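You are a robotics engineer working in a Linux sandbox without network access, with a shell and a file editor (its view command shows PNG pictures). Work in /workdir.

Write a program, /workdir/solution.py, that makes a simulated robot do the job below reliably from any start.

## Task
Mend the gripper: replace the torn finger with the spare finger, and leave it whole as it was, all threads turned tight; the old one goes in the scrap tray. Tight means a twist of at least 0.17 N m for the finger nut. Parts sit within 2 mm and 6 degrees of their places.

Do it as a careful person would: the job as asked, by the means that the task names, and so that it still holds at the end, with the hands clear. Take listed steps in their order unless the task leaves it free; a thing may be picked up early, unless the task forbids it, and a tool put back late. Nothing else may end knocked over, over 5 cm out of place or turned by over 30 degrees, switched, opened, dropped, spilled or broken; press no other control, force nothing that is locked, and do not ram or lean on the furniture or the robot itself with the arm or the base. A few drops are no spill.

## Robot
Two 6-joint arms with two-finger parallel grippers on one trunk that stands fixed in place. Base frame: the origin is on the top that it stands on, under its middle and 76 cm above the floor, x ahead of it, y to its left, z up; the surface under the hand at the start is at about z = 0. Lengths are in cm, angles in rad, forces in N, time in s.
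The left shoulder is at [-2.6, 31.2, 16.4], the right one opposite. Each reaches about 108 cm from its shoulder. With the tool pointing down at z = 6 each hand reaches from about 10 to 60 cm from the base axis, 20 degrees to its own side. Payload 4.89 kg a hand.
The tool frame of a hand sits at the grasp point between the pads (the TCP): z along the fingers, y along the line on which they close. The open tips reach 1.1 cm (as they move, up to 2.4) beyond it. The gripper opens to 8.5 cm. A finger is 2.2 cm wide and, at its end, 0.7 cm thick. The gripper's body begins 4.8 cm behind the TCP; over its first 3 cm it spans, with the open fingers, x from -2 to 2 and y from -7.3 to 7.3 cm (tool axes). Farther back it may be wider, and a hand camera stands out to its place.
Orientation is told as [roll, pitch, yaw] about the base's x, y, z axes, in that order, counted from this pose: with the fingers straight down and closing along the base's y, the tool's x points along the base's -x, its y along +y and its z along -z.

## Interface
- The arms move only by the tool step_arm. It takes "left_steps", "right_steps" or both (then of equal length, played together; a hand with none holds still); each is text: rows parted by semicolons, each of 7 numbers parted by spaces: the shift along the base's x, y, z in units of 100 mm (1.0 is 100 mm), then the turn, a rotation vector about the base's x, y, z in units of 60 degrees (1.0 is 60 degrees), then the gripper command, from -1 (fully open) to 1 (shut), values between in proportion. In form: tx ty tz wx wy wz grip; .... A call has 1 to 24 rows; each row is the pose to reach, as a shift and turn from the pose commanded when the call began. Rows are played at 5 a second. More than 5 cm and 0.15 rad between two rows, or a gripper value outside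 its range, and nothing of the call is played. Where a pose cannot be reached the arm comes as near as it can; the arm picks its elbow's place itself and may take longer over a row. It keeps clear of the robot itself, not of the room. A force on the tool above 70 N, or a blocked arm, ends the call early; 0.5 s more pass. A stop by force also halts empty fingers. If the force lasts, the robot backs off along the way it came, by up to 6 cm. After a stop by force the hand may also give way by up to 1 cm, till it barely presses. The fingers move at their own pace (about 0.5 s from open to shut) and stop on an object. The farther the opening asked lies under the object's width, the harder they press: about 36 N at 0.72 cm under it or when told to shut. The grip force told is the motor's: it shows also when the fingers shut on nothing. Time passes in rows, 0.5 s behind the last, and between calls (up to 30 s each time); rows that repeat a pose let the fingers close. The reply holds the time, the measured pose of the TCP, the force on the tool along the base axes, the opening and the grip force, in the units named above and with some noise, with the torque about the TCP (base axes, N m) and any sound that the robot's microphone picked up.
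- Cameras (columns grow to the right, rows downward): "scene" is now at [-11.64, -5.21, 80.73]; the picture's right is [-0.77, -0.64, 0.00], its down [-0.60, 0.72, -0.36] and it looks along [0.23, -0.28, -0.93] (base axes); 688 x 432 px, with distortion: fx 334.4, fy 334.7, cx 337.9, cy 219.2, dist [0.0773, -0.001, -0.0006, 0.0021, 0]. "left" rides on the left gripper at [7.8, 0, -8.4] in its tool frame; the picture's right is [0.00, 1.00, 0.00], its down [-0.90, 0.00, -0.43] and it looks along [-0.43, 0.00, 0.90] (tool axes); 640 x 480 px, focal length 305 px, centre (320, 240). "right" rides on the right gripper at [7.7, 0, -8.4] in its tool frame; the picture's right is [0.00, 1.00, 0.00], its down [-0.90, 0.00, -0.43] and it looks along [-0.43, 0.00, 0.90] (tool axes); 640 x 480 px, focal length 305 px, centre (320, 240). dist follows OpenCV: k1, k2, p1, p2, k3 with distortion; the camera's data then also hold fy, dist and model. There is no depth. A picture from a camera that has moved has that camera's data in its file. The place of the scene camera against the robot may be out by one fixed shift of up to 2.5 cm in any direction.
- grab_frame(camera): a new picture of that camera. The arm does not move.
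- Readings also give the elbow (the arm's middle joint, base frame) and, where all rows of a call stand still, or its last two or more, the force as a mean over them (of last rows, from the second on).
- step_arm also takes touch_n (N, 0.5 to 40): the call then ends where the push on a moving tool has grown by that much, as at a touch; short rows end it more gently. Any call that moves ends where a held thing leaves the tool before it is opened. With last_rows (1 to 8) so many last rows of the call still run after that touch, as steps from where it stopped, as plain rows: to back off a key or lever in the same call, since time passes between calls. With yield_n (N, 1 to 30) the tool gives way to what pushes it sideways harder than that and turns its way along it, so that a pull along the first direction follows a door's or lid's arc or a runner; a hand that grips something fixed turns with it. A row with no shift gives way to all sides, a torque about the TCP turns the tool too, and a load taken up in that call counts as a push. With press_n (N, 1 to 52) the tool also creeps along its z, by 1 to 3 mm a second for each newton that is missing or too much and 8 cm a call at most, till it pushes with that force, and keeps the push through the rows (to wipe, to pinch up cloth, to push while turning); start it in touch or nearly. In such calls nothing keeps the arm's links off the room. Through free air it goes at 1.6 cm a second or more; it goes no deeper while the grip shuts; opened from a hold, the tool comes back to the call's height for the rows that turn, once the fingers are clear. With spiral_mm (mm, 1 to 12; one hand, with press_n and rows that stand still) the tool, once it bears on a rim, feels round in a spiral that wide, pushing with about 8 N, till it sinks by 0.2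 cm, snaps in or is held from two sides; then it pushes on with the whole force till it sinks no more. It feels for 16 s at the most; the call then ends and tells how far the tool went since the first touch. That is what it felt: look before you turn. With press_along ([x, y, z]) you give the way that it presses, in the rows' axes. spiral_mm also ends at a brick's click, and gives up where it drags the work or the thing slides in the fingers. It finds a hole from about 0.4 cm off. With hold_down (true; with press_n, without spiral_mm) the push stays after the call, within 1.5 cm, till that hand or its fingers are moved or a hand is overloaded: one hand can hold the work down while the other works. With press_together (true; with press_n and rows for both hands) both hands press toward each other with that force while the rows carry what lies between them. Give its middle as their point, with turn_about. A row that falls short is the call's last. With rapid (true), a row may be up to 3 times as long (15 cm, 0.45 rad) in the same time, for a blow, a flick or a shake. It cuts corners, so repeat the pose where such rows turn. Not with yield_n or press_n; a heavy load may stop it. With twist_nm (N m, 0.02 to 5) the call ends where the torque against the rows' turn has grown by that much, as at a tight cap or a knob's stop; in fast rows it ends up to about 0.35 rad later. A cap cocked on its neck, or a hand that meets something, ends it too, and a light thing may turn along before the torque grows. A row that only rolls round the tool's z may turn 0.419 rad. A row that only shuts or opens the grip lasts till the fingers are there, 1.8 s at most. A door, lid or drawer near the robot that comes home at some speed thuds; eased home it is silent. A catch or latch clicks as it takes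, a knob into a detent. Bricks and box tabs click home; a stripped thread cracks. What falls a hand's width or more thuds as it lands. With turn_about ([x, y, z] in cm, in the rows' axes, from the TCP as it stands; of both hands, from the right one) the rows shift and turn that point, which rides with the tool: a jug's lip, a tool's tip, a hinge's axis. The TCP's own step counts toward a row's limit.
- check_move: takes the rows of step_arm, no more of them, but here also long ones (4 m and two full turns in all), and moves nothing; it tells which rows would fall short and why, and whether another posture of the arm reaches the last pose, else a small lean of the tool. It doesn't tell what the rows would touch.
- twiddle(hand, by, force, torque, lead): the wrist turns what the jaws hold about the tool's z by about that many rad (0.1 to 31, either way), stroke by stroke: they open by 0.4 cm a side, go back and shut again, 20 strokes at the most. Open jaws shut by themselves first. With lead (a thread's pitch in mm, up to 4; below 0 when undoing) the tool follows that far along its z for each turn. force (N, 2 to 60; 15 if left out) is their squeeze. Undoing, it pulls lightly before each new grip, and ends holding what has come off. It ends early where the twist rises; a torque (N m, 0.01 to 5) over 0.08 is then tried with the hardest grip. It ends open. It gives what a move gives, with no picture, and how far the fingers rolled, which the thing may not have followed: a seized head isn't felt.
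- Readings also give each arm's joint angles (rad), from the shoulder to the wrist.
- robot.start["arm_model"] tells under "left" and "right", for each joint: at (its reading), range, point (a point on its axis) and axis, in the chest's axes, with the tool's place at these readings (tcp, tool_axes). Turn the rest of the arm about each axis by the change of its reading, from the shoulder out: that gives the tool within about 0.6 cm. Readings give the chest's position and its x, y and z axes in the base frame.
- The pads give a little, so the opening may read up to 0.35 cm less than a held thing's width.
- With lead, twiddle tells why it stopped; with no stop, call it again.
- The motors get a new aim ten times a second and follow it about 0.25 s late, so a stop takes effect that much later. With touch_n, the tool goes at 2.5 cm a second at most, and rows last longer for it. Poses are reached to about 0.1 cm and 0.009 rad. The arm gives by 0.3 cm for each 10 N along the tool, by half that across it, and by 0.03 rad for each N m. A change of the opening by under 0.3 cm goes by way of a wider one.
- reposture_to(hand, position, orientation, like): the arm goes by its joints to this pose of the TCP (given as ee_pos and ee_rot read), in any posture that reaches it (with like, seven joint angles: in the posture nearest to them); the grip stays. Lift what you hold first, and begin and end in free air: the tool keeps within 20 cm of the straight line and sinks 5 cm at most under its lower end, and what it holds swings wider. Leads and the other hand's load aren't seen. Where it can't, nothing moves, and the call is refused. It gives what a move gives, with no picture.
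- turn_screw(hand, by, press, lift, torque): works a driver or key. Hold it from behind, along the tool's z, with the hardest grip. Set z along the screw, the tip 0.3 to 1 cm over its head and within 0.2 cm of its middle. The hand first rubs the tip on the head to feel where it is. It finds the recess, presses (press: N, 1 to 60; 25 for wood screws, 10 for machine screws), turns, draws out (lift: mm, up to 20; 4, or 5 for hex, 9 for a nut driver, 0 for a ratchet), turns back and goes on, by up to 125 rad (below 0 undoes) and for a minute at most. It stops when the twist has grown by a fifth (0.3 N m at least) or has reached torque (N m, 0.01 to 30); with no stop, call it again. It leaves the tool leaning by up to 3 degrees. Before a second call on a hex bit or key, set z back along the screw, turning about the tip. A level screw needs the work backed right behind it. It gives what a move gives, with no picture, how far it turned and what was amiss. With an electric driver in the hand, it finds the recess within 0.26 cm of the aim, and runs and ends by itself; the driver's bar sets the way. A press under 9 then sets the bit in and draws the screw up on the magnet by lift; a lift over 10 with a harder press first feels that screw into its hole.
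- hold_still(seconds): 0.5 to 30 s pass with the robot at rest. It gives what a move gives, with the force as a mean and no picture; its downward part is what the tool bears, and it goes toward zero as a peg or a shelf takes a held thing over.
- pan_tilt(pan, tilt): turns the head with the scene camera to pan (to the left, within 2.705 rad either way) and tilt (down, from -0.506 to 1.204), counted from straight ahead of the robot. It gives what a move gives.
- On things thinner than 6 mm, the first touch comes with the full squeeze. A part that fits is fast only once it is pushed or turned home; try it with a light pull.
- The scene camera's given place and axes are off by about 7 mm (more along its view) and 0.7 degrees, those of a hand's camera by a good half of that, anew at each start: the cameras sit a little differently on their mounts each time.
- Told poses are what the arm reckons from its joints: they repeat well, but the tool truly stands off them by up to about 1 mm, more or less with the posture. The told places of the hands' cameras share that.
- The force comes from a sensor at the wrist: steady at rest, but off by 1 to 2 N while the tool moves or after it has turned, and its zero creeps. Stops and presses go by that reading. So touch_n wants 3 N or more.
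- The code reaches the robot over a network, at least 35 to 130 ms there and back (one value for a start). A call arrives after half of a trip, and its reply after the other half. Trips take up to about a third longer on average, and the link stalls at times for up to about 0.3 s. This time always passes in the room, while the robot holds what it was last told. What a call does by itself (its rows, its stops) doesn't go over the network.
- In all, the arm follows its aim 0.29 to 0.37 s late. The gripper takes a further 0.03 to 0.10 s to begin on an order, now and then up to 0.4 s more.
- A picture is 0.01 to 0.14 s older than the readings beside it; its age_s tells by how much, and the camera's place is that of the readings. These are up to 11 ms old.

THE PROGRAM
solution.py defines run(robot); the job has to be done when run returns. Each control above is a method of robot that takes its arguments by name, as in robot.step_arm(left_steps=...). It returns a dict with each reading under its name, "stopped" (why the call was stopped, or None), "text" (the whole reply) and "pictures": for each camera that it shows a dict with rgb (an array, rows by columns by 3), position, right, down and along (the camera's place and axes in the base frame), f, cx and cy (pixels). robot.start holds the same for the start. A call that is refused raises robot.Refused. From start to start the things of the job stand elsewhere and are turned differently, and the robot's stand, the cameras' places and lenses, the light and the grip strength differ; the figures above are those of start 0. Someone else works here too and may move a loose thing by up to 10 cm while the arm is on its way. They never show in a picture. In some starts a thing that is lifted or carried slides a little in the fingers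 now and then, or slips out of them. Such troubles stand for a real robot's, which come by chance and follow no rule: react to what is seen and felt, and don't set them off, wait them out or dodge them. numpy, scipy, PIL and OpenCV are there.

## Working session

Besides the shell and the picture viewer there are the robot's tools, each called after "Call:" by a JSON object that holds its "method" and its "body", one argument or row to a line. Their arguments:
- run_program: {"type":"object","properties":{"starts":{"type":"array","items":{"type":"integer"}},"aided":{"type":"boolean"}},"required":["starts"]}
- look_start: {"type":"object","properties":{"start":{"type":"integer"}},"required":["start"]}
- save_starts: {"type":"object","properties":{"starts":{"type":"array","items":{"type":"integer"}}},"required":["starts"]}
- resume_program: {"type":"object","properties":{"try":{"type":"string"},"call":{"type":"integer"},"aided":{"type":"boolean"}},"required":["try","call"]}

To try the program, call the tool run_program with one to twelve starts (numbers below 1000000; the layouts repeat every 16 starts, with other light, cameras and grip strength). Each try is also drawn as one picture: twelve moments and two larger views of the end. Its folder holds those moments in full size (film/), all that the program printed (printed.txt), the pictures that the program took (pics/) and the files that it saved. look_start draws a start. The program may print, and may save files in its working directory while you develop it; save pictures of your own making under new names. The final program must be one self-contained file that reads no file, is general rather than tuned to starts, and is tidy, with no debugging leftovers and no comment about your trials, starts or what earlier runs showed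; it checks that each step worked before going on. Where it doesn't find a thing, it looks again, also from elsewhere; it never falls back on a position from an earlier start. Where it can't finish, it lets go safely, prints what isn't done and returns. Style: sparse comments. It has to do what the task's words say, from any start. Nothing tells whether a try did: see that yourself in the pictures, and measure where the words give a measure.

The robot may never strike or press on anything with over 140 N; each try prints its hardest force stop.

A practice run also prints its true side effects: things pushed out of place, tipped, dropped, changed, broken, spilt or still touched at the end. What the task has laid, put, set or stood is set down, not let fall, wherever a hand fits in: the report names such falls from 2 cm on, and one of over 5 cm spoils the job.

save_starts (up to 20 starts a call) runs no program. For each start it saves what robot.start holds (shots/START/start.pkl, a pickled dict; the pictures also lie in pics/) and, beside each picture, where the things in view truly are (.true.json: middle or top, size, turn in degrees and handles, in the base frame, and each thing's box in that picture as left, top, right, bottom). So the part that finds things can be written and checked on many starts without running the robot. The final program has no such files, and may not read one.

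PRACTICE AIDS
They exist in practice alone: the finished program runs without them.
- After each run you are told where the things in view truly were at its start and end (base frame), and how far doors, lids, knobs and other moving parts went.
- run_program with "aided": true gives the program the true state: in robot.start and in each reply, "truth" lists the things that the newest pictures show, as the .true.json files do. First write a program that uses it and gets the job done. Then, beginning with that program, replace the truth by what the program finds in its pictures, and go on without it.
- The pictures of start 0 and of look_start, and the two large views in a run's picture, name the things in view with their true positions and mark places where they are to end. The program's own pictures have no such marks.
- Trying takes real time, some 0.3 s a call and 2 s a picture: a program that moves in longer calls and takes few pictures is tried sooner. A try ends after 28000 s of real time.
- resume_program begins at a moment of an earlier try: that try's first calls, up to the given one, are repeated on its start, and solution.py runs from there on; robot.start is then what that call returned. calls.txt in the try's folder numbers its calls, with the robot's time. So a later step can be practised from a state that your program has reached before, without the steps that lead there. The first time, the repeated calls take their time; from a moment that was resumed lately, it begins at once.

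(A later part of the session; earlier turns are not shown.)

```bash
cd /workdir
grep -v "check:" runs/015_start2/log.txt | sed -n '/== screw_nut_on/,$p' | cut -c1-170 | head -120
```

```text
== screw_nut_on
   state 131 again 0
== fetch nut
== find nut
[133] 349.2 step l [6.13, -24.31, 15.02] [0.0, -0.002, 0.909] gap 3.4 F [-1.1, -0.2, -0.9] M [0.03, -0.17, -0.02]  
[134] pic 
   spot_part (0.1s): nut 0.99 [  4.017 -27.152   1.609] 0 0 | 0.48 [  4.4   -26.875   1.609] -180 180 | 0.46 [ 45.785 -28.428   0.997] 168 78
== grip nut
[138] 351.3 step l [3.99, -27.14, 7.59] [-0.002, 0.0, 0.789] gap 3.92 F [-1.3, 0.0, -0.6] M [0.01, -0.2, -0.04]  
[139] pic nut [5.0, -19.1, 1.0] 19.0 78
   refit nut 0.00 [  4.017 -27.151   1.609] -135 0
!! grip: Blocked the nut is no longer in its place
!! fetch: Blocked the nut is no longer in its place
!! screw_nut_on: Blocked the nut is no longer in its place
== recover
[140] 352.9 step l [3.99, -27.14, 11.84] [-0.004, 0.002, 0.789] gap 3.92 F [-1.4, -0.4, -0.8] M [0.06, -0.2, -0.03]  
== screw_nut_on
   state 140 again 1
== fetch nut
== find nut
[142] 354.3 step l [6.2, -24.42, 15.02] [0.0, -0.002, 0.896] gap 3.92 F [-1.5, -0.8, -0.9] M [0.12, -0.23, -0.03]  
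[143] pic nut [5.0, -19.2, 1.0] 22.0 77
   spot_part (0.1s): nut 0.88 [  4.954 -19.19    0.993] -97 78 | 0.59 [  4.758 -19.386   1.585] -0 0 | 0.58 [ 47.311 -28.909   1.002] -14 78
== pick_up nut
== grip nut
[146] 360.6 step l [5.06, -18.14, 6.79] [-0.002, -0.002, -1.691] gap 3.92 F [-7.5, -0.7, -1.2] M [0.13, -1.1, -0.15]  
[147] pic 
   refit nut 0.99 [  5.002 -19.258   1.007] -96 78
[148] 363.7 step l [5.14, -18.2, 2.65] [-0.002, -0.002, -1.691] gap 3.92 F [0.2, 0.4, -0.1] M [-0.06, 0.04, -0.01] 5  
[149] 365.6 step l [5.14, -18.2, 2.65] [-0.002, -0.002, -1.683] gap 2.29 F [-0.25, 0.15, -0.16] M [-0.04, -0.06, 0.0]  
[150] pic nut [5.0, -19.2, 1.0] 19.0 77
   spot_in_hand (0.0s): [-2.697 -0.007  1.99 ] pitch 78.6 share 0.84 guess [-2.607 -0.005  1.967] pitch 78.2
== set_down
[156] 371.0 step l [18.54, -33.72, 5.63] [-0.007, -0.002, -2.749] gap 2.29 F [-0.9, 0.0, -0.7] M [0.01, -0.12, 0.0]  
[157] pic nut [17.5, -34.1, 4.0] -42.0 77
   spot_in_hand (0.0s): [-2.722 -0.007  1.974] pitch 79.3 share 0.83 guess [-2.697 -0.007  1.99 ] pitch 78.6
   check_load (0.1s): True in hand [-2.607 -0.005  1.967] pitch 78.2 -> [ 16.121 -34.701   3.669] yaw -156.3 lean 78.3
[159] 372.4 step l [18.56, -33.61, 4.65] [-0.007, -0.002, -2.749] gap 2.29 F [-1.2, 0.2, -0.4] M [-0.01, -0.18, -0.01]  
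[160] 373.7 step l [18.56, -33.67, 3.82] [-0.007, -0.002, -2.749] gap 2.29 F [0.1, -0.2, -0.2] M [0.04, 0.01, 0.0] 3  
[161] 376.6 step l [18.52, -33.68, 2.63] [-0.007, -0.002, -2.749] gap 2.29 F [1.1, -0.5, 0.2] M [0.06, 0.13, 0.01] 3 stopped in row 12 (left hand): TOUCH 
[162] 378.5 step l [18.52, -33.68, 2.62] [-0.007, -0.002, -2.749] gap 3.92 F [0.59, -0.28, -0.04] M [0.03, 0.06, 0.01]  
[163] 380.1 step l [18.53, -33.65, 6.65] [-0.007, -0.002, -2.749] gap 3.92 F [0.8, -0.1, -0.8] M [0.02, 0.13, 0.01]  
== find nut
[165] 382.5 step l [15.98, -37.18, 14.93] [0.005, 0.0, -2.042] gap 3.92 F [0.9, 0.1, -0.7] M [-0.04, 0.15, 0.0]  
[166] pic nut [17.5, -33.9, 1.0] -49.0 79
   spot_part (0.1s): nut 0.78 [ 17.527 -33.951   1.06 ] -156 78 | 0.55 [ 18.289 -33.688   1.597] -180 180 | 0.49 [ 18.308 -33.379   1.6  ] -0 0
== pick_up nut
== grip nut
[169] 385.4 step l [19.63, -33.0, 7.14] [0.002, -0.64, -2.716] gap 3.92 F [1.3, -0.1, 0.3] M [0.03, 0.19, 0.0]  
[170] pic 
   refit nut 0.84 [ 17.593 -33.936   1.089] -156 78
[171] 388.5 step l [19.63, -33.03, 2.91] [0.002, -0.64, -2.716] gap 3.92 F [0.0, -0.4, 0.0] M [0.03, -0.01, -0.05] 5  
[172] 390.4 step l [19.63, -33.03, 2.9] [0.002, -0.64, -2.716] gap 2.23 F [-0.16, -0.03, 0.19] M [-0.05, -0.04, 0.02]  
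[173] pic nut [17.5, -34.0, 1.0] -50.0 79
   spot_in_hand (0.0s): [-1.788 -0.017  4.122] pitch 40.3 share 0.64 guess [-1.743 -0.02   3.996] pitch 41.7
== set_down
!! travel: Blocked there is no clear way for the arm
!! set_down: Blocked there is no clear way for the arm
[195] 394.4 step l [19.63, -33.02, 5.95] [0.002, -0.64, -2.716] gap 2.23 F [0.4, -0.2, -0.1] M [0.01, 0.05, -0.04]  
== set_down
!! travel: Blocked there is no clear way for the arm
!! set_down: Blocked there is no clear way for the arm
[212] 397.7 step l [19.61, -33.0, 8.89] [0.002, -0.64, -2.716] gap 2.23 F [-0.1, -0.7, -0.6] M [0.07, 0.03, -0.07]  
== set_down
[224] 403.1 step l [-0.42, -28.08, 7.19] [0.014, 0.724, 2.361] gap 2.23 F [-1.1, -0.2, -0.8] M [-0.02, -0.28, 0.01]  
[225] pic nut [0.6, -29.2, 4.5] -79.0 4
   spot_in_hand (0.0s): [-1.75  -0.026  4.361] pitch 39.1 share 1.00 guess [-1.788 -0.017  4.122] pitch 40.3
   check_load (0.1s): True in hand [-1.707 -0.029  4.235] pitch 40.5 -> [  0.643 -29.175   2.887] yaw 134.8 lean 1.0
[227] 404.4 step l [-0.5, -28.0, 6.33] [0.009, 0.709, 2.36] gap 2.23 F [-0.7, -0.8, -0.4] M [0.06, -0.2, 0.02]  
[228] 405.8 step l [-0.51, -28.02, 5.54] [0.011, 0.709, 2.36] gap 2.23 F [0.3, -0.1, 0.2] M [0.04, 0.05, -0.02] 3  
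[229] 408.8 step l [-0.52, -28.01, 4.32] [0.011, 0.709, 2.36] gap 2.23 F [-0.2, 0.1, 0.0] M [-0.08, -0.08, 0.01] 3 stopped in row 12 (left hand): TOUCH 
[230] 410.7 step l [-0.53, -28.01, 4.31] [0.011, 0.709, 2.36] gap 3.83 F [-0.26, 0.18, -0.39] M [-0.05, -0.08, 0.01]  
[231] 412.3 step l [-0.54, -27.99, 8.32] [0.009, 0.709, 2.358] gap 3.83 F [-0.3, 0.0, -0.4] M [-0.05, -0.07, 0.01]  
== find nut
[233] 414.5 step l [-2.0, -26.61, 15.04] [-0.003, -0.002, 2.361] gap 3.83 F [-0.6, -0.1, -0.1] M [0.01, -0.01, 0.04]  
[234] pic nut [0.5, -29.1, 1.6] -79.0 0
   spot_part (0.1s): nut 0.92 [  0.542 -29.187   1.604] 0 0 | 0.55 [  0.099 -28.928   1.603] -180 180 | 0.37 [ -0.217 -28.125   1.011] 121 78
== grip nut
[239] 420.5 step l [0.3, -28.83, 8.49] [0.0, 0.003, -1.162] gap 3.83 F [1.2, 0.0, 0.7] M [-0.02, 0.25, 0.08]  
[240] 422.0 step l [0.58, -29.18, 7.59] [-0.002, 0.001, -0.78] gap 3.83 F [1.7, 0.5, 0.5] M [-0.08, 0.31, 0.1]  
[241] pic 
   refit nut 0.91 [  0.525 -29.194   1.649] 135 0
[242] 425.1 step l [0.57, -29.21, 3.41] [-0.002, 0.001, -0.78] gap 3.83 F [-0.1, -0.4, 0.2] M [0.05, -0.03, -0.01] 5  
[243] 427.0 step l [0.57, -29.21, 3.41] [-0.002, 0.003, -0.78] gap 2.23 F [0.45, -0.26, 0.16] M [0.03, 0.08, -0.01]  
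[244] pic nut [0.5, -29.2, 1.6] -79.0 0
   spot_in_hand (0.0s): [-0.023 -0.016  3.465] pitch -1.5 share 0.72 guess [0.043 0.003 3.364] pitch 0.1
== hover
[248] 432.9 step l [12.63, -27.33, 17.28] [-0.005, 0.002, 1.325] gap 2.23 F [4.6, 0.2, 0.4] M [-0.05, 0.66, 0.09]  
[249] 434.7 step l [14.08, -27.17, 12.95] [0.001, 0.003, 1.572] gap 2.23 F [5.3, 0.1, 1.3] M [-0.03, 0.77, 0.08]  
[250] pic nut [14.0, -27.2, 11.1] 56.0 0
   spot_in_hand (0.0s): [-0.126  0.008  3.56 ] pitch -1.1 share 0.94 guess [-0.023 -0.016  3.465] pitch -1.5
   check_load (0.1s): True in hand [0.043 0.003 3.364] pitch 0.1 -> [ 14.074 -27.224   9.586] yaw -90.2 lean 0.1
[251] 436.2 step l [14.06, -27.12, 12.01] [0.001, 0.003, 1.572] gap 2.23 F [5.6, 0.2, 1.4] M [-0.06, 0.8, 0.1]  
   line_up (0.0s): miss [ 0.018 -0.003  0.042] aim [-0.  0. -0.]
[252] 438.4 step l [14.05, -27.1, 11.43] [0.001, 0.002, 1.572] gap 2.23 F [0.0, 0.0, -0.1] M [0.03, -0.04, -0.01] 3 stopped in row 8 (left hand): TOUCH 
nut at [ 14.044 -27.15    8.066]
[253] 443.0 step l [14.04, -27.15, 11.35] [0.0, 0.0, 2.859] gap 2.23 F [-8.8, 1.0, 3.2] M [0.1, -1.26, -0.15] 3  
nut at [ 14.081 -27.165   7.986]
[254] 444.8 step l [14.04, -27.15, 11.35] [0.0, 0.0, 2.859] gap 2.23 F [0.3, 0.3, -0.8] M [0.01, 0.04, -0.02] 5 stopped in row 6 (left hand): TOUCH 
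[255] 504.0 twid l [14.06, -27.11, 11.03] [-0.004, 0.016, 2.342] gap 3.28 F [0.69, 0.28, -0.32] M [-0.01, 0.11, -0.02] left 31 15 0.26 1.0  
[256] 565.5 twid l [14.05, -27.15, 10.76] [-0.002, 0.009, 2.347] gap 3.28 F [0.68, 0.14, -0.3] M [-0.03, 0.09, -0.01] left 31 15 0.26 1.0  
[257] 587.8 twid l [14.03, -27.16, 10.75] [0.007, 0.004, -2.349] gap 3.28 F [0.84, 0.03, -0.29] M [0.01, 0.1, -0.01] left 31 15 0.26 1.0 the twist at the wrist rose to th
[258] 589.7 step l [14.03, -27.16, 10.76] [0.007, 0.004, -2.349] gap 2.23 F [0.59, -0.12, 0.35] M [0.19, -0.03, -0.05]  
[259] 590.9 step l [14.02, -27.16, 10.76] [0.007, 0.004, -2.36] gap 2.23 F [0.6, 0.4, 0.1] M [-0.05, 0.1, -0.23] 0.22 stopped in row 3 (left hand): the torque grew by the
twist True
[260] 592.8 step l [14.03, -27.16, 10.76] [0.007, 0.004, -2.353] gap 3.89 F [0.16, 0.51, 0.4] M [-0.05, 0.03, 0.02]  
[261] 594.4 step l [14.02, -27.14, 14.8] [0.007, 0.004, -2.353] gap 3.89 F [-0.4, 0.3, 0.4] M [-0.05, -0.06, -0.01]  
!! travel: Blocked there is no clear way for the arm
!! screw_nut_on: Blocked there is no clear way for the arm
== recover
[274] 597.2 step l [14.0, -27.16, 18.94] [0.007, 0.004, -2.353] gap 3.89 F [0.6, 0.3, 0.4] M [-0.05, 0.1, 0.0]  
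== screw_nut_on
   state 274 again 2
== fetch nut
== find nut
[276] 599.0 step l [14.11, -20.98, 26.98] [0.002, 0.0, -2.054] gap 3.89 F [0.6, 0.5, -0.5] M [-0.08, 0.09, -0.01]  
[277] pic nut [14.0, -27.1, 9.0] 33.0 0
   spot_part (0.2s): nut 0.60 [ 12.368 -32.263   0.994] 170 78 | 0.57 [ 13.07  -32.015   1.599] 180 180 | 0.56 [ 45.734 -28.339   1.002] 178 78
!! travel: Blocked there is no clear way for the arm
!! travel: Blocked there is no clear way for the arm
```

```bash
cd /workdir; cat dev/build.sh; wc -l dev/p*.py dev/tail.py; cat dev/p1_vision.py
```

```text
#!/bin/bash
# build.sh final | debug [state.pkl]
S=$([ -n "$2" ] && realpath "$2"); cd /workdir/dev
cat p1_vision.py p2_arm.py p3_job.py > lib.py
cp lib.py ../solution.py
if [ "$1" != final ]; then
  if [ -n "$2" ]; then sed "s|^#RESUME_HERE|RESUME = '$(base64 -w0 "$S")'|" tail.py >> ../solution.py; else cat tail.py >> ../solution.py; fi
fi
python3 -c "import ast;ast.parse(open('/workdir/solution.py').read())" && wc -l ../solution.py
  615 dev/p1_vision.py
  148 dev/p2_arm.py
  528 dev/p3_job.py
   91 dev/tail.py
 1382 total
"""Replace the torn finger of a bench-mounted gripper with the spare one.

Lengths are in cm. Poses are 4x4 matrices in the base frame unless named otherwise.
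"""
from contextlib import suppress
from functools import cached_property, lru_cache
from itertools import chain, combinations, islice, product

import cv2
import numpy as np
from scipy.ndimage import distance_transform_edt, label, map_coordinates
from scipy.spatial.transform import Rotation

EX, EY, EZ = np.eye(3)
TOOL_DOWN = np.diag([-1.0, 1.0, -1.0])
METAL, HOLE, CREASE, ORANGE, BLUE, RED = range(6)


class Failure(Exception):
    pass


class Blocked(Failure):
    pass


class Slipped(Failure):
    pass


# ---------------------------------------------------------------- geometry

def unit(v):
    v = np.asarray(v, float)
    return v / (np.linalg.norm(v, axis=-1, keepdims=True) + 1e-12)


def turn(w):
    return Rotation.from_rotvec(w).as_matrix()


def rotvec(R):
    return Rotation.from_matrix(R).as_rotvec()


def swing(a, b):
    """Shortest rotation that takes the direction a to b."""
    axis = np.cross(a, b)
    return turn(unit(axis) * np.arctan2(np.linalg.norm(axis), a @ b))


def pose(p=(0, 0, 0), R=np.eye(3)):
    T = np.eye(4)
    T[:3, :3], T[:3, 3] = R, p
    return T


def inv(T):
    return pose(-T[:3, :3].T @ T[:3, 3], T[:3, :3].T)


def apply(T, X):
    return np.asarray(X, float) @ T[:3, :3].T + T[:3, 3]


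def shifted(T, d):
    return pose(T[:3, 3] + d, T[:3, :3])


def turned(T, R, about):
    return pose(about + R @ (T[:3, 3] - about), R @ T[:3, :3])


def lean(T):
    """Angle between the z axis of a pose and straight up."""
    return np.arccos(np.clip(T[2, 2], -1, 1))


def ramp(x, low, high):
    return np.clip((x - low) / (high - low), 0, 1)


class Boxes:
    def __init__(self, *corners):
        c = np.array(corners, float).reshape(-1, 2, 3)
        self.lo, self.hi = c.min(1), c.max(1)

    def hide(self, eye, X, grow=0.0):
        d = (X - eye)[:, None]
        d = np.where(np.abs(d) < 1e-9, 1e-9, d)
        a, b = (self.lo - grow - eye) / d, (self.hi + grow - eye) / d
        near, far = np.minimum(a, b).max(2), np.maximum(a, b).min(2)
        return ((near < far) & (near < 1) & (far > 0)).any(1)

    def distance(self, X):
        q = np.maximum(self.lo - X[:, None], X[:, None] - self.hi)
        return (np.linalg.norm(np.maximum(q, 0), axis=2) + np.minimum(q.max(2), 0)).min(1)

    @cached_property
    def skin(self):
        points = []
        for lo, hi in zip(self.lo, self.hi):
            step = 0.7 if (hi - lo).max() < 5 else 1.4
            axes = [np.linspace(a, b, int((b - a) / step) + 2) for a, b in zip(lo, hi)]
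            X = np.array(list(product(*axes)))
            points.append(X[((X == lo) | (X == hi)).any(1)])
        return np.vstack(points)


class Pegs:
    """Upright cylinders on the z axis, each given as radius, bottom, top."""

    def __init__(self, *pegs):
        self.r, self.z0, self.z1 = np.array(pegs, float).T

    def hide(self, eye, X, grow=0.0):
        d = X - eye
        a, b = (d[:, :2] ** 2).sum(1)[:, None] + 1e-12, (d[:, :2] @ eye[:2])[:, None]
        root = np.sqrt(np.maximum(b * b - a * (eye[:2] @ eye[:2] - (self.r + grow) ** 2), 0))
        dz = np.where(np.abs(d[:, 2:]) < 1e-9, 1e-9, d[:, 2:])
        u, v = (self.z0 - grow - eye[2]) / dz, (self.z1 + grow - eye[2]) / dz
        near = np.maximum((-b - root) / a, np.minimum(u, v))
        far = np.minimum((-b + root) / a, np.maximum(u, v))
        return ((near < far) & (near < 1) & (far > 0)).any(1)

    def distance(self, X):
        q = np.stack([np.hypot(X[:, :1], X[:, 1:2]) - self.r,
                      np.maximum(self.z0 - X[:, 2:], X[:, 2:] - self.z1)], 2)
        return (np.linalg.norm(np.maximum(q, 0), axis=2) + np.minimum(q.max(2), 0)).min(1)

    @cached_property
    def skin(self):
        return np.array([(r * np.cos(a), r * np.sin(a), z) for r, z0, z1 in zip(self.r, self.z0, self.z1)
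                         for z in (z0, z1) for a in np.arange(24) * np.pi / 12])


# ---------------------------------------------------------------- shapes
# An edge sample is a row: point, the normals of the two faces that meet there, their two colours.
# A face sample is a row: point, normal, colour.

def edge_line(a, b, n1, n2, colours, count):
    s = (np.arange(count)[:, None] + 1) / (count + 1)
    return np.hstack([np.array(a) * (1 - s) + np.array(b) * s, np.tile(np.r_[n1, n2, colours], (count, 1))])


def edge_ring(x, radius, z, up, colour, count):
    a = np.arange(count) * 2 * np.pi / count
    out = np.c_[np.cos(a), np.sin(a), 0 * a]
    return np.hstack([radius * out + [x, 0, z], np.tile(up * EZ, (count, 1)),
                      -out if colour == HOLE else out, np.full((count, 2), colour)])


def face_grid(xs, ys, zs, normal, colour):
    return np.array([np.r_[p, normal, colour] for p in product(xs, ys, zs)])


def tool_tip(gap):
    return np.sqrt(5.75 ** 2 - (gap / 2 - 0.57) ** 2) - 3.3


@lru_cache(None)
def jaws(gap):
    """The robot's own fingers in the tool frame."""
    h, tip = gap / 2, tool_tip(gap)
    boxes = []
    for s in (1, -1):
        boxes += [((-1.1, s * h, tip - 3.75), (1.1, s * (h + 0.75), tip)),
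                  ((-0.9, s * (h + 0.7), tip - 3.75), (0.9, s * (h + 1.5), tip - 1.0))]
        for k in range(4):
            z0, z1 = np.interp([k, k + 1], [0, 4], [tip - 3.7, -7.8])
            inner = np.interp(k + 1, [1, 4], [h + 0.1, 0.7])
            outer = np.interp(k + 1, [0, 1.6, 4], [h + 2.0, h + 3.4, 7.0])
            boxes.append(((-1.9, s * inner, z0), (1.9, s * outer, z1)))
    return Boxes(*boxes, ((-2, -4, -7.8), (2, 4, -4.8)))


WRIST = Boxes(((-3.8, -4.2, -26), (3.8, 4.2, -7.8)), ((3.8, -2.6, -12.5), (10.2, 2.6, -7.2)))


class Shape:
    solid = None
    up_ways = (EZ,)
    yaws = 48

    @cached_property
    def middle(self):
        return (self.solid.skin.min(0) + self.solid.skin.max(0)) / 2

    def resting(self, up, yaw, xy):
        """Pose on the bench with its own direction `up` upward and its middle over xy."""
        R = turn(yaw * EZ) @ (swing(up, EZ) if up[2] > -0.999 else TOOL_DOWN)
        return pose(np.r_[xy - (R @ self.middle)[:2], -(self.solid.skin @ R[2]).min()], R)

    def edges(self, eye):
        return self.fixed_edges


class Finger(Shape):
    """Origin under the stud hole, x toward the toe of the foot, z up the blade."""
    TOE, PIN, BACK, HEEL, FRONT = 0.9, -2.2, -3.7, -4.7, -5.04
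    HALF, FOOT, PAD, TOP = 0.9, 0.8, 2.0, 4.85
    colour = ORANGE
    solid = Boxes(((TOE, -HALF, 0), (HEEL, HALF, FOOT)), ((BACK, -HALF, 0), (HEEL, HALF, TOP)),
                  ((BACK, -HALF, PAD), (FRONT, HALF, TOP)))
    up_ways = (EZ, EY, -EY, unit((1, 0, 0.16)), unit((-4.05, 0, -4.6)))
    # Grips: point, closing axis, width.
    grips = (((-4.3, 0, 3.7), EY, 1.8), ((-4.36, 0, 3.7), EX, 1.33), ((-2.6, 0, 0.4), EY, 1.8),
             ((-1.4, 0, 0.4), EZ, 0.8))

    def __init__(self, name, worn):
        self.name, self.worn = name, worn
        toe, back, heel, front = self.TOE, self.BACK, self.HEEL, self.FRONT
        w, foot, pad, top = self.HALF, self.FOOT, self.PAD, self.TOP
        metal, cap, rubber = (METAL, METAL), (ORANGE, METAL), (ORANGE, ORANGE)
        E = [edge_line((toe, -w, foot), (toe, w, foot), EZ, EX, metal, 9),
             edge_line((toe, -w, 0), (toe, w, 0), -EZ, EX, metal, 4),
             edge_line((heel, -w, 0), (heel, w, 0), -EZ, -EX, metal, 4),
             edge_line((back, -w, foot), (back, w, foot), EZ, EX, (CREASE, CREASE), 9),
             edge_line((back - 0.01, -w, top - 0.06), (back - 0.01, w, top - 0.06), EZ, EX, cap, 9),
             edge_line((front, -w, top), (front, w, top), EZ, -EX, rubber, 9),
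             edge_line((front, -w, pad), (front, w, pad), -EX, -EZ, rubber, 6)]
        F = [face_grid((-4.7, -4.35, -4), (-0.5, 0, 0.5), [top], EZ, ORANGE),
             face_grid([front], (-0.5, 0, 0.5), (2.5, 3.4, 4.3), -EX, ORANGE)]
        for s in (1, -1):
            y, side = s * w, s * EY
            E += [edge_line((toe, y, foot), (back, y, foot), EZ, side, metal, 12),
                  edge_line((toe, y, 0), (heel, y, 0), -EZ, side, metal, 12),
                  edge_line((back, y, foot), (back, y, top), EX, side, metal, 9),
                  edge_line((heel, y, 0), (heel, y, pad), -EX, side, metal, 4),
                  edge_line((toe, y, 0), (toe, y, foot), EX, side, metal, 2),
                  edge_line((back, y, top), (front, y, top), EZ, side, cap, 5),
                  edge_line((front, y, pad), (front, y, top), -EX, side, rubber, 8)]
            F.append(face_grid([(front + heel) / 2], [y], (2.5, 3.1, 3.7, 4.3), side, ORANGE))
        for x, r in ((0, 0.375), (self.PIN, 0.31)):
            E += [edge_ring(x, r, foot, 1, HOLE, 12), edge_ring(x, r, 0, -1, HOLE, 12)]
        self.fixed_edges, self.faces = np.vstack(E), np.vstack(F)


class Nut(Shape):
    """Origin in the middle of the shank's end, z toward the knurled head."""
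    HEAD, SHANK, NECK, TOP = 1.145, 0.69, 2.2, 3.2
    name, colour, worn, yaws = "nut", BLUE, False, 24
    solid = Pegs((HEAD, NECK, TOP), (SHANK, 0, NECK))
    up_ways = (EZ, unit((1, 0, 0.205)), -EZ)
    grips = tuple(((0, 0, z), turn(a * EZ) @ EY, width)
                  for z, width in ((2.7, 2.29), (0.9, 1.38)) for a in np.arange(8) * np.pi / 8)

    def __init__(self):
        self.fixed_edges = np.vstack([edge_ring(0, self.HEAD, self.TOP, 1, BLUE, 48),
                                      edge_ring(0, self.HEAD, self.NECK, -1, BLUE, 32),
                                      edge_ring(0, self.SHANK, 0.05, -1, BLUE, 32)])
        F = [face_grid((-0.6, 0, 0.6), (-0.6, 0, 0.6), [self.TOP], EZ, BLUE)]
        for n in (EX, EY, -EX, -EY):
            F += [np.r_[r * n + z * EZ, n, BLUE] for r, z in ((self.HEAD, 2.7), (self.SHANK, 0.5), (self.SHANK, 1.4))]
            F.append(np.r_[0.9 * n + self.NECK * EZ, -EZ, BLUE])
        self.faces = np.vstack(F)

    def edges(self, eye):
        E = [self.fixed_edges]
        for (r, z0, z1), s in product(((self.HEAD, self.NECK, self.TOP), (self.SHANK, 0, self.NECK)), (1, -1)):
            a = np.arctan2(eye[1], eye[0]) + s * np.arccos(r / max(np.hypot(eye[0], eye[1]), r))
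            out, fore = np.array([np.cos(a), np.sin(a), 0]), s * np.array([np.sin(a), -np.cos(a), 0])
            E.append(edge_line(r * out + z0 * EZ, r * out + z1 * EZ, unit(out + fore), unit(out - fore), (BLUE, BLUE), 5))
        return np.vstack(E)


class Tray(Shape):
    FLOOR, RIM = 0.4, 2.8
    name, colour, worn = "scrap tray", RED, False
    solid = Boxes(((-6, -5, 0), (6, 5, FLOOR)), ((5.5, -5, 0), (6, 5, RIM)), ((-5.5, -5, 0), (-6, 5, RIM)),
                  ((-6, 4.5, 0), (6, 5, RIM)), ((-6, -4.5, 0), (6, -5, RIM)))
    fixed_edges = np.vstack([edge_line(c - along, c + along, EZ, unit(c * (1, 1, 0)), (RED, RED), 14)
                             for c, along in ((np.array([6.05, 0, RIM]), 4.3 * EY), (np.array([-6.05, 0, RIM]), 4.3 * EY),
                                              (np.array([0, 5.05, RIM]), 5.3 * EX), (np.array([0, -5.05, RIM]), 5.3 * EX))])
    faces = face_grid((-4, -2, 0, 2, 4), (-3, -1, 1, 3), [FLOOR], EZ, RED)


NUT, TRAY = Nut(), Tray()
SPARE, TORN = Finger("spare finger", False), Finger("torn finger", True)
STUD = 0.8      # how far the stud stands above a finger's foot
ENGAGE = 0.6    # how far the nut travels on its thread
SEAT = 6.6      # height of the carriages that the fingers stand on
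MAST = Pegs((5.5, 0, 80))


def gripper_body(half_span):
    """The gripper under repair without its fingers: origin on the bench under its middle, x along its stroke."""
    return Boxes(((-6.3, -4.1, 0), (6.3, 4.1, 0.7)), ((-half_span - 1.1, -2.4, 0), (half_span + 1.1, 2.4, SEAT - 0.8)),
                 ((-half_span - 1.1, -1.2, 0), (half_span + 1.1, 1.2, SEAT - 0.02)))


# ---------------------------------------------------------------- vision

class View:
    """A picture with the told pose of its camera and what stands in the way."""

    def __init__(self, picture, screens=()):
        self.rgb = np.asarray(picture["rgb"], np.float32)[..., :3]
        axes = np.array([picture["right"], picture["down"], picture["along"]], float).T
        self.told = pose(picture["position"], Rotation.from_matrix(axes).as_matrix())
        self.f = np.array([picture["f"], picture.get("fy", picture["f"])], float)
        self.centre = np.array([picture["cx"], picture["cy"]], float)
        self.k1 = picture["dist"][0] if "dist" in picture else 0.0
        self.screens = list(screens)
        self.offset, self.tool = np.eye(4), None

    @property
    def camera(self):
        return self.told @ self.offset

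    def project(self, X):
        c = apply(inv(self.camera), X)
        xy = c[..., :2] / np.maximum(c[..., 2:], 0.1)
        return self.centre + self.f * xy * (1 + self.k1 * (xy ** 2).sum(-1, keepdims=True))

    def on_plane(self, uv, z):
        xy = (np.asarray(uv) - self.centre) / self.f
        ray = self.camera[:3, :3] @ np.r_[xy / (1 + self.k1 * (xy @ xy)), 1]
        return self.camera[:3, 3] + ray * (z - self.camera[2, 3]) / min(ray[2], -0.05)

    def shows(self, X, grow=-0.03):
        uv = self.project(X)
        seen = ((uv > 5) & (uv < np.array(self.rgb.shape[1::-1]) - 6)).all(1)
        for solid, T in self.screens:
            seen &= ~solid.hide(apply(inv(T), self.camera[:3, 3]), apply(inv(T), X), grow)
        return seen

    @cached_property
    def maps(self):
        """Log brightness, and per colour how surely a pixel has it."""
        r, g, b = np.moveaxis(cv2.GaussianBlur(self.rgb, (0, 0), 0.8), 2, 0)
        warm, hue = (r - b) / (r + 20), (g - b) / np.maximum(r - b, 1)
        return {METAL: np.log((r + g + b) / 3 + 12),
                ORANGE: ramp(warm, 0.38, 0.5) * ramp(hue, 0.1, 0.2) * ramp(hue, 0.75, 0.62),
                BLUE: ramp((b - np.maximum(r, g)) / (b + 20), 0.18, 0.27),
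                RED: ramp((r - np.maximum(g, b)) / (r + 20), 0.26, 0.38) * ramp(hue, 0.27, 0.17)}

    def read(self, colour, uv):
        image = self.maps[colour]
        ij = np.clip(np.rint(uv).astype(int), 0, np.array(image.shape[::-1]) - 1)
        return image[ij[..., 1], ij[..., 0]]

    def blobs(self, mask, z, small, large):
        """Centres of the patches in a mask whose area at height z lies between two bounds."""
        _, _, stats, centres = cv2.connectedComponentsWithStats(mask.astype(np.uint8))
        found = []
        for stat, uv in zip(stats[1:], centres[1:]):
            if stat[4] >= 8:
                depth = apply(inv(self.camera), self.on_plane(uv, z))[2]
                if small < stat[4] * (depth / self.f[0]) ** 2 < large:
                    found.append(uv)
        return found


class Bench:
    """Which cells of the bench round a point were bare when last seen."""
    CELL, COUNT = 0.5, 121

    def __init__(self, centre):
        axis = (np.arange(self.COUNT) - self.COUNT // 2) * self.CELL
        self.cells = np.array([(centre[0] + x, centre[1] + y, 0) for x, y in product(axis, axis)])
        self.near = np.linalg.norm(self.cells[:, :2] - centre[:2], axis=1) < 10
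        self.bare = np.zeros(len(self.cells), bool)

    def note(self, view):
        shade = np.log(cv2.GaussianBlur(view.rgb, (0, 0), 1.5) + 25)
        slope = np.hypot(cv2.Sobel(shade, -1, 1, 0), cv2.Sobel(shade, -1, 0, 1)).max(2) / 8
        seen = view.shows(self.cells, 0.7) & (unit(view.camera[:3, 3] - self.cells)[:, 2] > 0.65)
        if seen.sum() < 200:
            return
        j, i = np.rint(view.project(self.cells[seen])).astype(int).T
        tint = shade - np.median(shade[i, j], 0)
        busy = np.uint8((slope > 0.035) | (np.ptp(tint, axis=2) > 0.35) | (np.abs(tint.mean(2)) > 0.9))
        _, patch, stats, _ = cv2.connectedComponentsWithStats(busy)
        busy = cv2.dilate(busy * (stats[patch, 4] > 80), np.ones((5, 5), np.uint8))
        self.bare[seen] = busy[i, j] == 0

    def room(self):
        """For each cell, the distance to the nearest one that is not known to be bare."""
        areas = label(self.bare.reshape(self.COUNT, -1))[0]
        top = np.isin(areas, areas.ravel()[self.near & self.bare])
        return distance_transform_edt(np.pad(top, 1))[1:-1, 1:-1].ravel() * self.CELL

    def bare_under(self, X):
        i, j = np.clip(np.rint((X - self.cells[0])[:, :2] / self.CELL).astype(int), 0, self.COUNT - 1).T
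        return self.bare[i * self.COUNT + j]


class Outline:
    """The edges of a shape that a view should show, with the colour on their inner side."""

    def __init__(self, view, shape, T):
        eye = apply(inv(T), view.camera[:3, 3])
        E = shape.edges(eye)
        sight = unit(eye - E[:, :3])
        f1, f2 = (E[:, 3:6] * sight).sum(1), (E[:, 6:9] * sight).sum(1)
        up1, up2 = E[:, 3:6] @ T[2, :3], E[:, 6:9] @ T[2, :3]
        both, hole = np.minimum(f1, f2) > 0.03, E[:, 9] == HOLE
        first = np.where(both, (E[:, 9] != E[:, 10]) | (up1 > up2), f1 > f2) | hole
        colour = np.where(first, E[:, 9], E[:, 10]).astype(int)
        keep = np.where(first, f1, f2) > np.where(hole, 0.5, 0.06)
        keep &= ~(both & (E[:, 9] == E[:, 10]) & (colour >= ORANGE))
        keep &= (both | (colour != CREASE)) & ~shape.solid.hide(eye, E[:, :3], -0.07)
        if shape.colour != ORANGE:
            keep &= ~shape.solid.hide(eye, E[:, :3] - 20 * sight, -0.04)
        keep[keep] = view.shows(apply(T, E[keep, :3]))
        E, first = E[keep], first[keep, None]
        self.points, self.colour = E[:, :3], colour[keep]
        # Steel shines only where it faces up.
        self.bright = (self.colour == METAL) & (np.where(first[:, 0], up1[keep], up2[keep]) > 0.6)
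        self.sure = self.bright | (self.colour != METAL)
        self.uv = view.project(apply(T, self.points))
        along = unit(view.project(apply(T, self.points + 0.01 * np.cross(E[:, 3:6], E[:, 6:9]))) - self.uv)
        face, other = np.where(first, E[:, 3:6], E[:, 6:9]), np.where(first, E[:, 6:9], E[:, 3:6])
        away = view.project(apply(T, self.points + 0.01 * (other - face * (face * other).sum(1, keepdims=True)))) - self.uv
        self.normal = along[:, ::-1] * (1, -1)
        self.normal *= np.where((self.normal * away).sum(1, keepdims=True) < 0, -1, 1)

    def match(self, view, reach):
        """Offsets in pixels to the nearest strong edges, and which of them were found."""
        s = np.arange(-reach - 1.5, reach + 1.6, 0.5)
        n = self.normal[:, None, None]
        Q = self.uv[:, None, None] + s[:, None, None] * n + np.array([[-1], [0], [1]]) * n[..., ::-1] * (1, -1)
        C = np.stack([map_coordinates(view.rgb[..., c], [Q[..., 1], Q[..., 0]], order=1, mode="nearest").mean(2)
                      for c in range(3)], 2)
        drop, s = C[:, :-4] - C[:, 4:], s[2:-2]
        raw, weight = np.abs(drop.mean(2)), np.tile(np.exp(-0.5 * (s / reach) ** 2), (len(drop), 1))
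        for colour, mix in ((ORANGE, (1, 0, -1)), (BLUE, (-1, 0, 1)), (RED, (1, -1, 0))):
            rows = self.colour == colour
            if rows.any():
                raw[rows] = drop[rows] @ mix
                weight[rows] *= 0.1 + view.read(colour, Q[rows, :-4, 1]) * (1 - 0.8 * view.read(colour, Q[rows, 4:, 1] + n[rows, 0]))
        peak = (raw[:, 1:-1] >= raw[:, :-2]) & (raw[:, 1:-1] >= raw[:, 2:])
        i, rows = np.argmax((raw * weight)[:, 1:-1] * peak, 1) + 1, np.arange(len(raw))
        # A hole's chamfer may be bright or dark; its outer edge is the first one met.
        outer = peak & (raw[:, 1:-1] > np.maximum(10, 0.25 * raw.max(1, keepdims=True)))
        i = np.where((self.colour == HOLE) & outer.any(1), outer.argmax(1) + 1, i)
        a, b, c = raw[rows, i - 1], raw[rows, i], raw[rows, i + 1]
        return s[i] + 0.25 * (a - c) / (a - 2 * b + c - 1e-6), peak[rows, i - 1] & (b > 8)


def likeness(view, shape, T, shifts=np.zeros((1, 3))):
    """How well the picture agrees with the shape at T, from 0 to 1, for each of some small shifts."""
    line = Outline(view, shape, T)
    eye, F = apply(inv(T), view.camera[:3, 3]), shape.faces
    F = F[((F[:, 3:6] * unit(eye - F[:, :3])).sum(1) > 0.3) & ~shape.solid.hide(eye, F[:, :3], -0.04)]
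    F = F[view.shows(apply(T, F[:, :3]))]
    uv = view.project(apply(T, line.points) + shifts[:, None])
    inner, outer = uv - 1.8 * line.normal, uv + 1.8 * line.normal

    def contrast(colour, rows):
        return view.read(colour, inner[:, rows]) - view.read(colour, outer[:, rows])

    def mean(values, least):
        return values.sum(1) / max(values.shape[1], least)

    fill = mean(view.read(shape.colour, view.project(apply(T, F[:, :3]) + shifts[:, None])), 4)
    rim = mean(contrast(shape.colour, line.colour == shape.colour), 12 if shape.colour == ORANGE else 24)
    if shape.colour != ORANGE:
        return 0.3 * fill + 0.7 * rim
    steel = mean(np.clip(contrast(METAL, line.bright) / 0.35, -1, 1), 24)
    return 0.1 * fill + 0.15 * rim + 0.75 * steel if shape.worn else 0.25 * fill + 0.25 * rim + 0.5 * steel


def fit(views, things, reaches=(6, 3, 2, 1.5), calibrate=False):
    """Least-squares fit of outlines to edges. Each thing is (shape, pose, spread of 3 shifts and 3 turns).

    Blur makes outlines look wider, so their bloom is fitted too; with calibrate, also the camera's
    offset from its told pose. Returns the poses and the share of edges that agree.
    """
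    poses = [T for _, T, _ in things]
    spread = np.concatenate([s for _, _, s in things] + [[0.2, 0.1], [0.5] * 3 + [0.01] * 3 if calibrate else [1e-6] * 6])
    gone = np.zeros(len(spread))
    gone[-6:] = np.r_[views[0].offset[:3, 3], rotvec(views[0].offset[:3, :3])] * calibrate
    share = 0.0
    for reach in reaches:
        pairs = []
        for view, (k, (shape, _, _)) in product(views, enumerate(things)):
            line = Outline(view, shape, poses[k])
            if len(line.points):
                pairs.append((view, k, line, *line.match(view, reach)))
        counted = sum(line.sure.sum() for _, _, line, _, _ in pairs)
        if not counted:
            return poses, 0.0
        for scale in (max(reach / 2, 0.6), max(reach / 4, 0.5), max(reach / 6, 0.5)):
            A, rhs, agree = np.diag(spread ** -2.0), -gone / spread ** 2, 0
            for view, k, line, off, found in pairs:
                X, n = apply(poses[k], line.points), line.normal
                c = apply(inv(view.camera), X)
                grad = np.c_[n, -(n * c[:, :2]).sum(1) / c[:, 2]] * view.f[0] / c[:, 2:]
                world = grad @ view.camera[:3, :3].T
                J = np.zeros((len(X), len(spread)))
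                J[:, 6 * k:6 * k + 6] = np.c_[world, np.cross(X - apply(poses[k], things[k][0].middle), world)]
                J[:, -8:] = np.c_[line.colour == METAL, line.colour >= ORANGE, -grad, -np.cross(c, grad)]
                miss = off + ((line.uv - view.project(X)) * n).sum(1) - J[:, -8:-6] @ gone[-8:-6]
                w = found * np.where(line.sure, 1, 0.3) / (1 + (miss / scale) ** 2) / (2 * scale) ** 2
                A, rhs = A + J.T @ (J * w[:, None]), rhs + J.T @ (w * miss)
                agree += (line.sure & found & (np.abs(miss) < 1)).sum()
            step = np.linalg.solve(A, rhs)
            gone, share = gone + step, agree / counted
            for k, (shape, _, _) in enumerate(things):
                d = step[6 * k:6 * k + 6]
                poses[k] = shifted(turned(poses[k], turn(d[3:]), apply(poses[k], shape.middle)), d[:3])
            if calibrate:
                offset = views[0].offset @ pose(step[-6:-3], turn(step[-3:]))
                for view in views:
                    view.offset = offset
    return poses, share


FLAT = (2, 2, 0.1, 0.005, 0.005, 0.4)
FREE = (1, 1, 1, 0.3, 0.3, 0.3)
HINT, SURE = 0.55, 0.68    # likenesses that are worth a closer look, and that count as a find


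def spot_tray(view):
    """Poses at which the picture seems to show the tray, best first, each with its likeness."""
    found = []
    for contour in cv2.findContours(np.uint8(view.maps[RED] > 0.5), cv2.RETR_EXTERNAL, cv2.CHAIN_APPROX_SIMPLE)[0]:
        if cv2.contourArea(contour) > 400:
            rim = np.float32([view.on_plane(uv, TRAY.RIM)[:2] for uv in cv2.convexHull(contour)[:, 0]])
            xy, size, angle = cv2.minAreaRect(rim)
            if 5 < min(size) < 15 and max(size) < 19:
                whole = min(size) > 9.5 and max(size) > 11.5
                for yaw in np.radians([angle, angle + 90]):
                    (T,), share = fit([view], [(TRAY, TRAY.resting(EZ, yaw, np.array(xy)), FLAT)], (14, 8, 4, 2, 1.5))
                    found.append((0.3 * likeness(view, TRAY, T)[0] + 0.7 * share ** 2 if whole else HINT, T))
    return sorted(found, key=lambda item: -item[0])


def spot_part(view, shape, floor=0.0):
    """Poses on the bench at which the picture seems to show a part, best first, each with its likeness."""
    seeds = [(uv, True) for uv in view.blobs(view.maps[shape.colour] > 0.5, 2.5, 0.2, 14)]
    if shape is not NUT:
        light = view.maps[METAL]
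        ground = cv2.medianBlur(np.uint8(light * 40), 71) / 40
        seeds += [(uv, False) for uv in view.blobs((light > ground + 0.3) & (view.maps[ORANGE] < 0.5), 1, 1.5, 22)]
    grid = np.array([(x, y, 0) for x, y in product(np.linspace(-0.6, 0.6, 5), repeat=2)])
    found = []
    for (uv, coloured), up in product(seeds, shape.up_ways):
        point = view.on_plane(uv, 2.5)
        if np.linalg.norm(point - view.camera[:3, 3]) > 55 or not view.shows(point[None])[0]:
            continue
        anchor = shape.middle if shape is NUT else np.array([-4.6, 0, 4.2] if coloured else [-1.9, 0, 0.9])
        best = (-1, None)
        for yaw in np.arange(1 if shape is NUT and abs(up[2]) > 0.99 else shape.yaws) * 2 * np.pi / shape.yaws:
            T = shifted(shape.resting(up, yaw, np.zeros(2)), floor * EZ)
            at = apply(T, anchor)
            T = shifted(T, view.on_plane(uv, at[2]) - at)
            scores = likeness(view, shape, T, grid)
            if scores.max() > best[0]:
                best = scores.max(), shifted(T, grid[scores.argmax()])
        if best[0] > 0.3:
            found.append(refit(view, shape, best[1]))
    return sorted(found, key=lambda item: -item[0])


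def refit(view, shape, T, spread=FLAT):
    """Fit a part near a guess; returns its likeness and pose."""
    if shape is NUT and abs(T[2, 2]) > 0.99:
        spread = np.r_[spread[:5], 0.001]
    (T,), share = fit([view], [(shape, T, spread)])
    return 0.6 * likeness(view, shape, T)[0] + 0.4 * share, T


def spot_nut_pair(view):
    """Two upright nuts at one height, as they stand on the gripper; each one's size tells its distance."""
    nuts = []
    mask = (view.maps[BLUE] > 0.5).astype(np.uint8)
    count, labels = cv2.connectedComponents(mask)
    inside = cv2.distanceTransform(mask, cv2.DIST_L2, 5)
    for k in range(1, count):
        depth_map = np.where(labels == k, inside, 0)
        radius = depth_map.max()
        if 5 < radius < 40:
            uv = np.array(np.unravel_index(depth_map.argmax(), mask.shape)[::-1])
            head = apply(view.camera, np.r_[(uv - view.centre) / view.f, 1] * view.f[0] * NUT.HEAD / radius)
            (T,), share = fit([view], [(NUT, pose(head - 2.8 * EZ), (5, 5, 5, 0.002, 0.002, 0.002))], (6, 4, 3, 2, 1.5))
            if share > 0.6 and likeness(view, NUT, T)[0] > 0.6:
                nuts.append(T)
    for a, b in combinations(nuts, 2):
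        d = a[:3, 3] - b[:3, 3]
        if abs(d[2]) < 2.5 and 9 < np.hypot(d[0], d[1]) < 16 and a[2, 3] > 3:
            return [a, b]
    return None


def spot_in_hand(view, shape, guess, enough):
    """Pose in the tool frame of a held part, which can only slide and pivot between the pads."""
    grid = np.array([(x, 0, z) for x, z in product(np.arange(-0.9, 1, 0.15), np.arange(-0.6, 1.6, 0.2))])
    told, screens = view.told, view.screens
    view.told, view.screens = inv(view.tool) @ told, [(screens[0][0], np.eye(4))]

    def refine(H):
        (H,), share = fit([view], [(shape, H, (0.5, 0.03, 0.5, 0.004, 0.2, 0.004))], (4, 3, 2, 1.5, 1.5))
        return share + 0.3 * likeness(view, shape, H)[0], H, share

    tries = [refine(guess)]
    if tries[0][2] < enough:
        starts = []
        for pitch in np.radians(np.arange(-40, 41, 4)):
            H = turned(guess, turn(pitch * EY), 0.7 * EZ)
            scores = likeness(view, shape, H, grid)
            starts.append((scores.max(), shifted(H, grid[scores.argmax()])))
        tries += [refine(H) for _, H in sorted(starts, key=lambda item: -item[0])[:5]]
    view.told, view.screens = told, screens
    return max(tries, key=lambda item: item[0])[1:]


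def rubber_left(view, T):
    """Share of a finger's cap and pad that still shows whole orange rubber; None if neither is in sight."""
    eye, F = apply(inv(T), view.camera[:3, 3]), SPARE.faces[:18]
    X = apply(T, F[(F[:, 3:6] * unit(eye - F[:, :3])).sum(1) > 0.3, :3])
    X = X[view.shows(X)]
    return view.read(ORANGE, view.project(X)).mean() if len(X) > 4 else None
```

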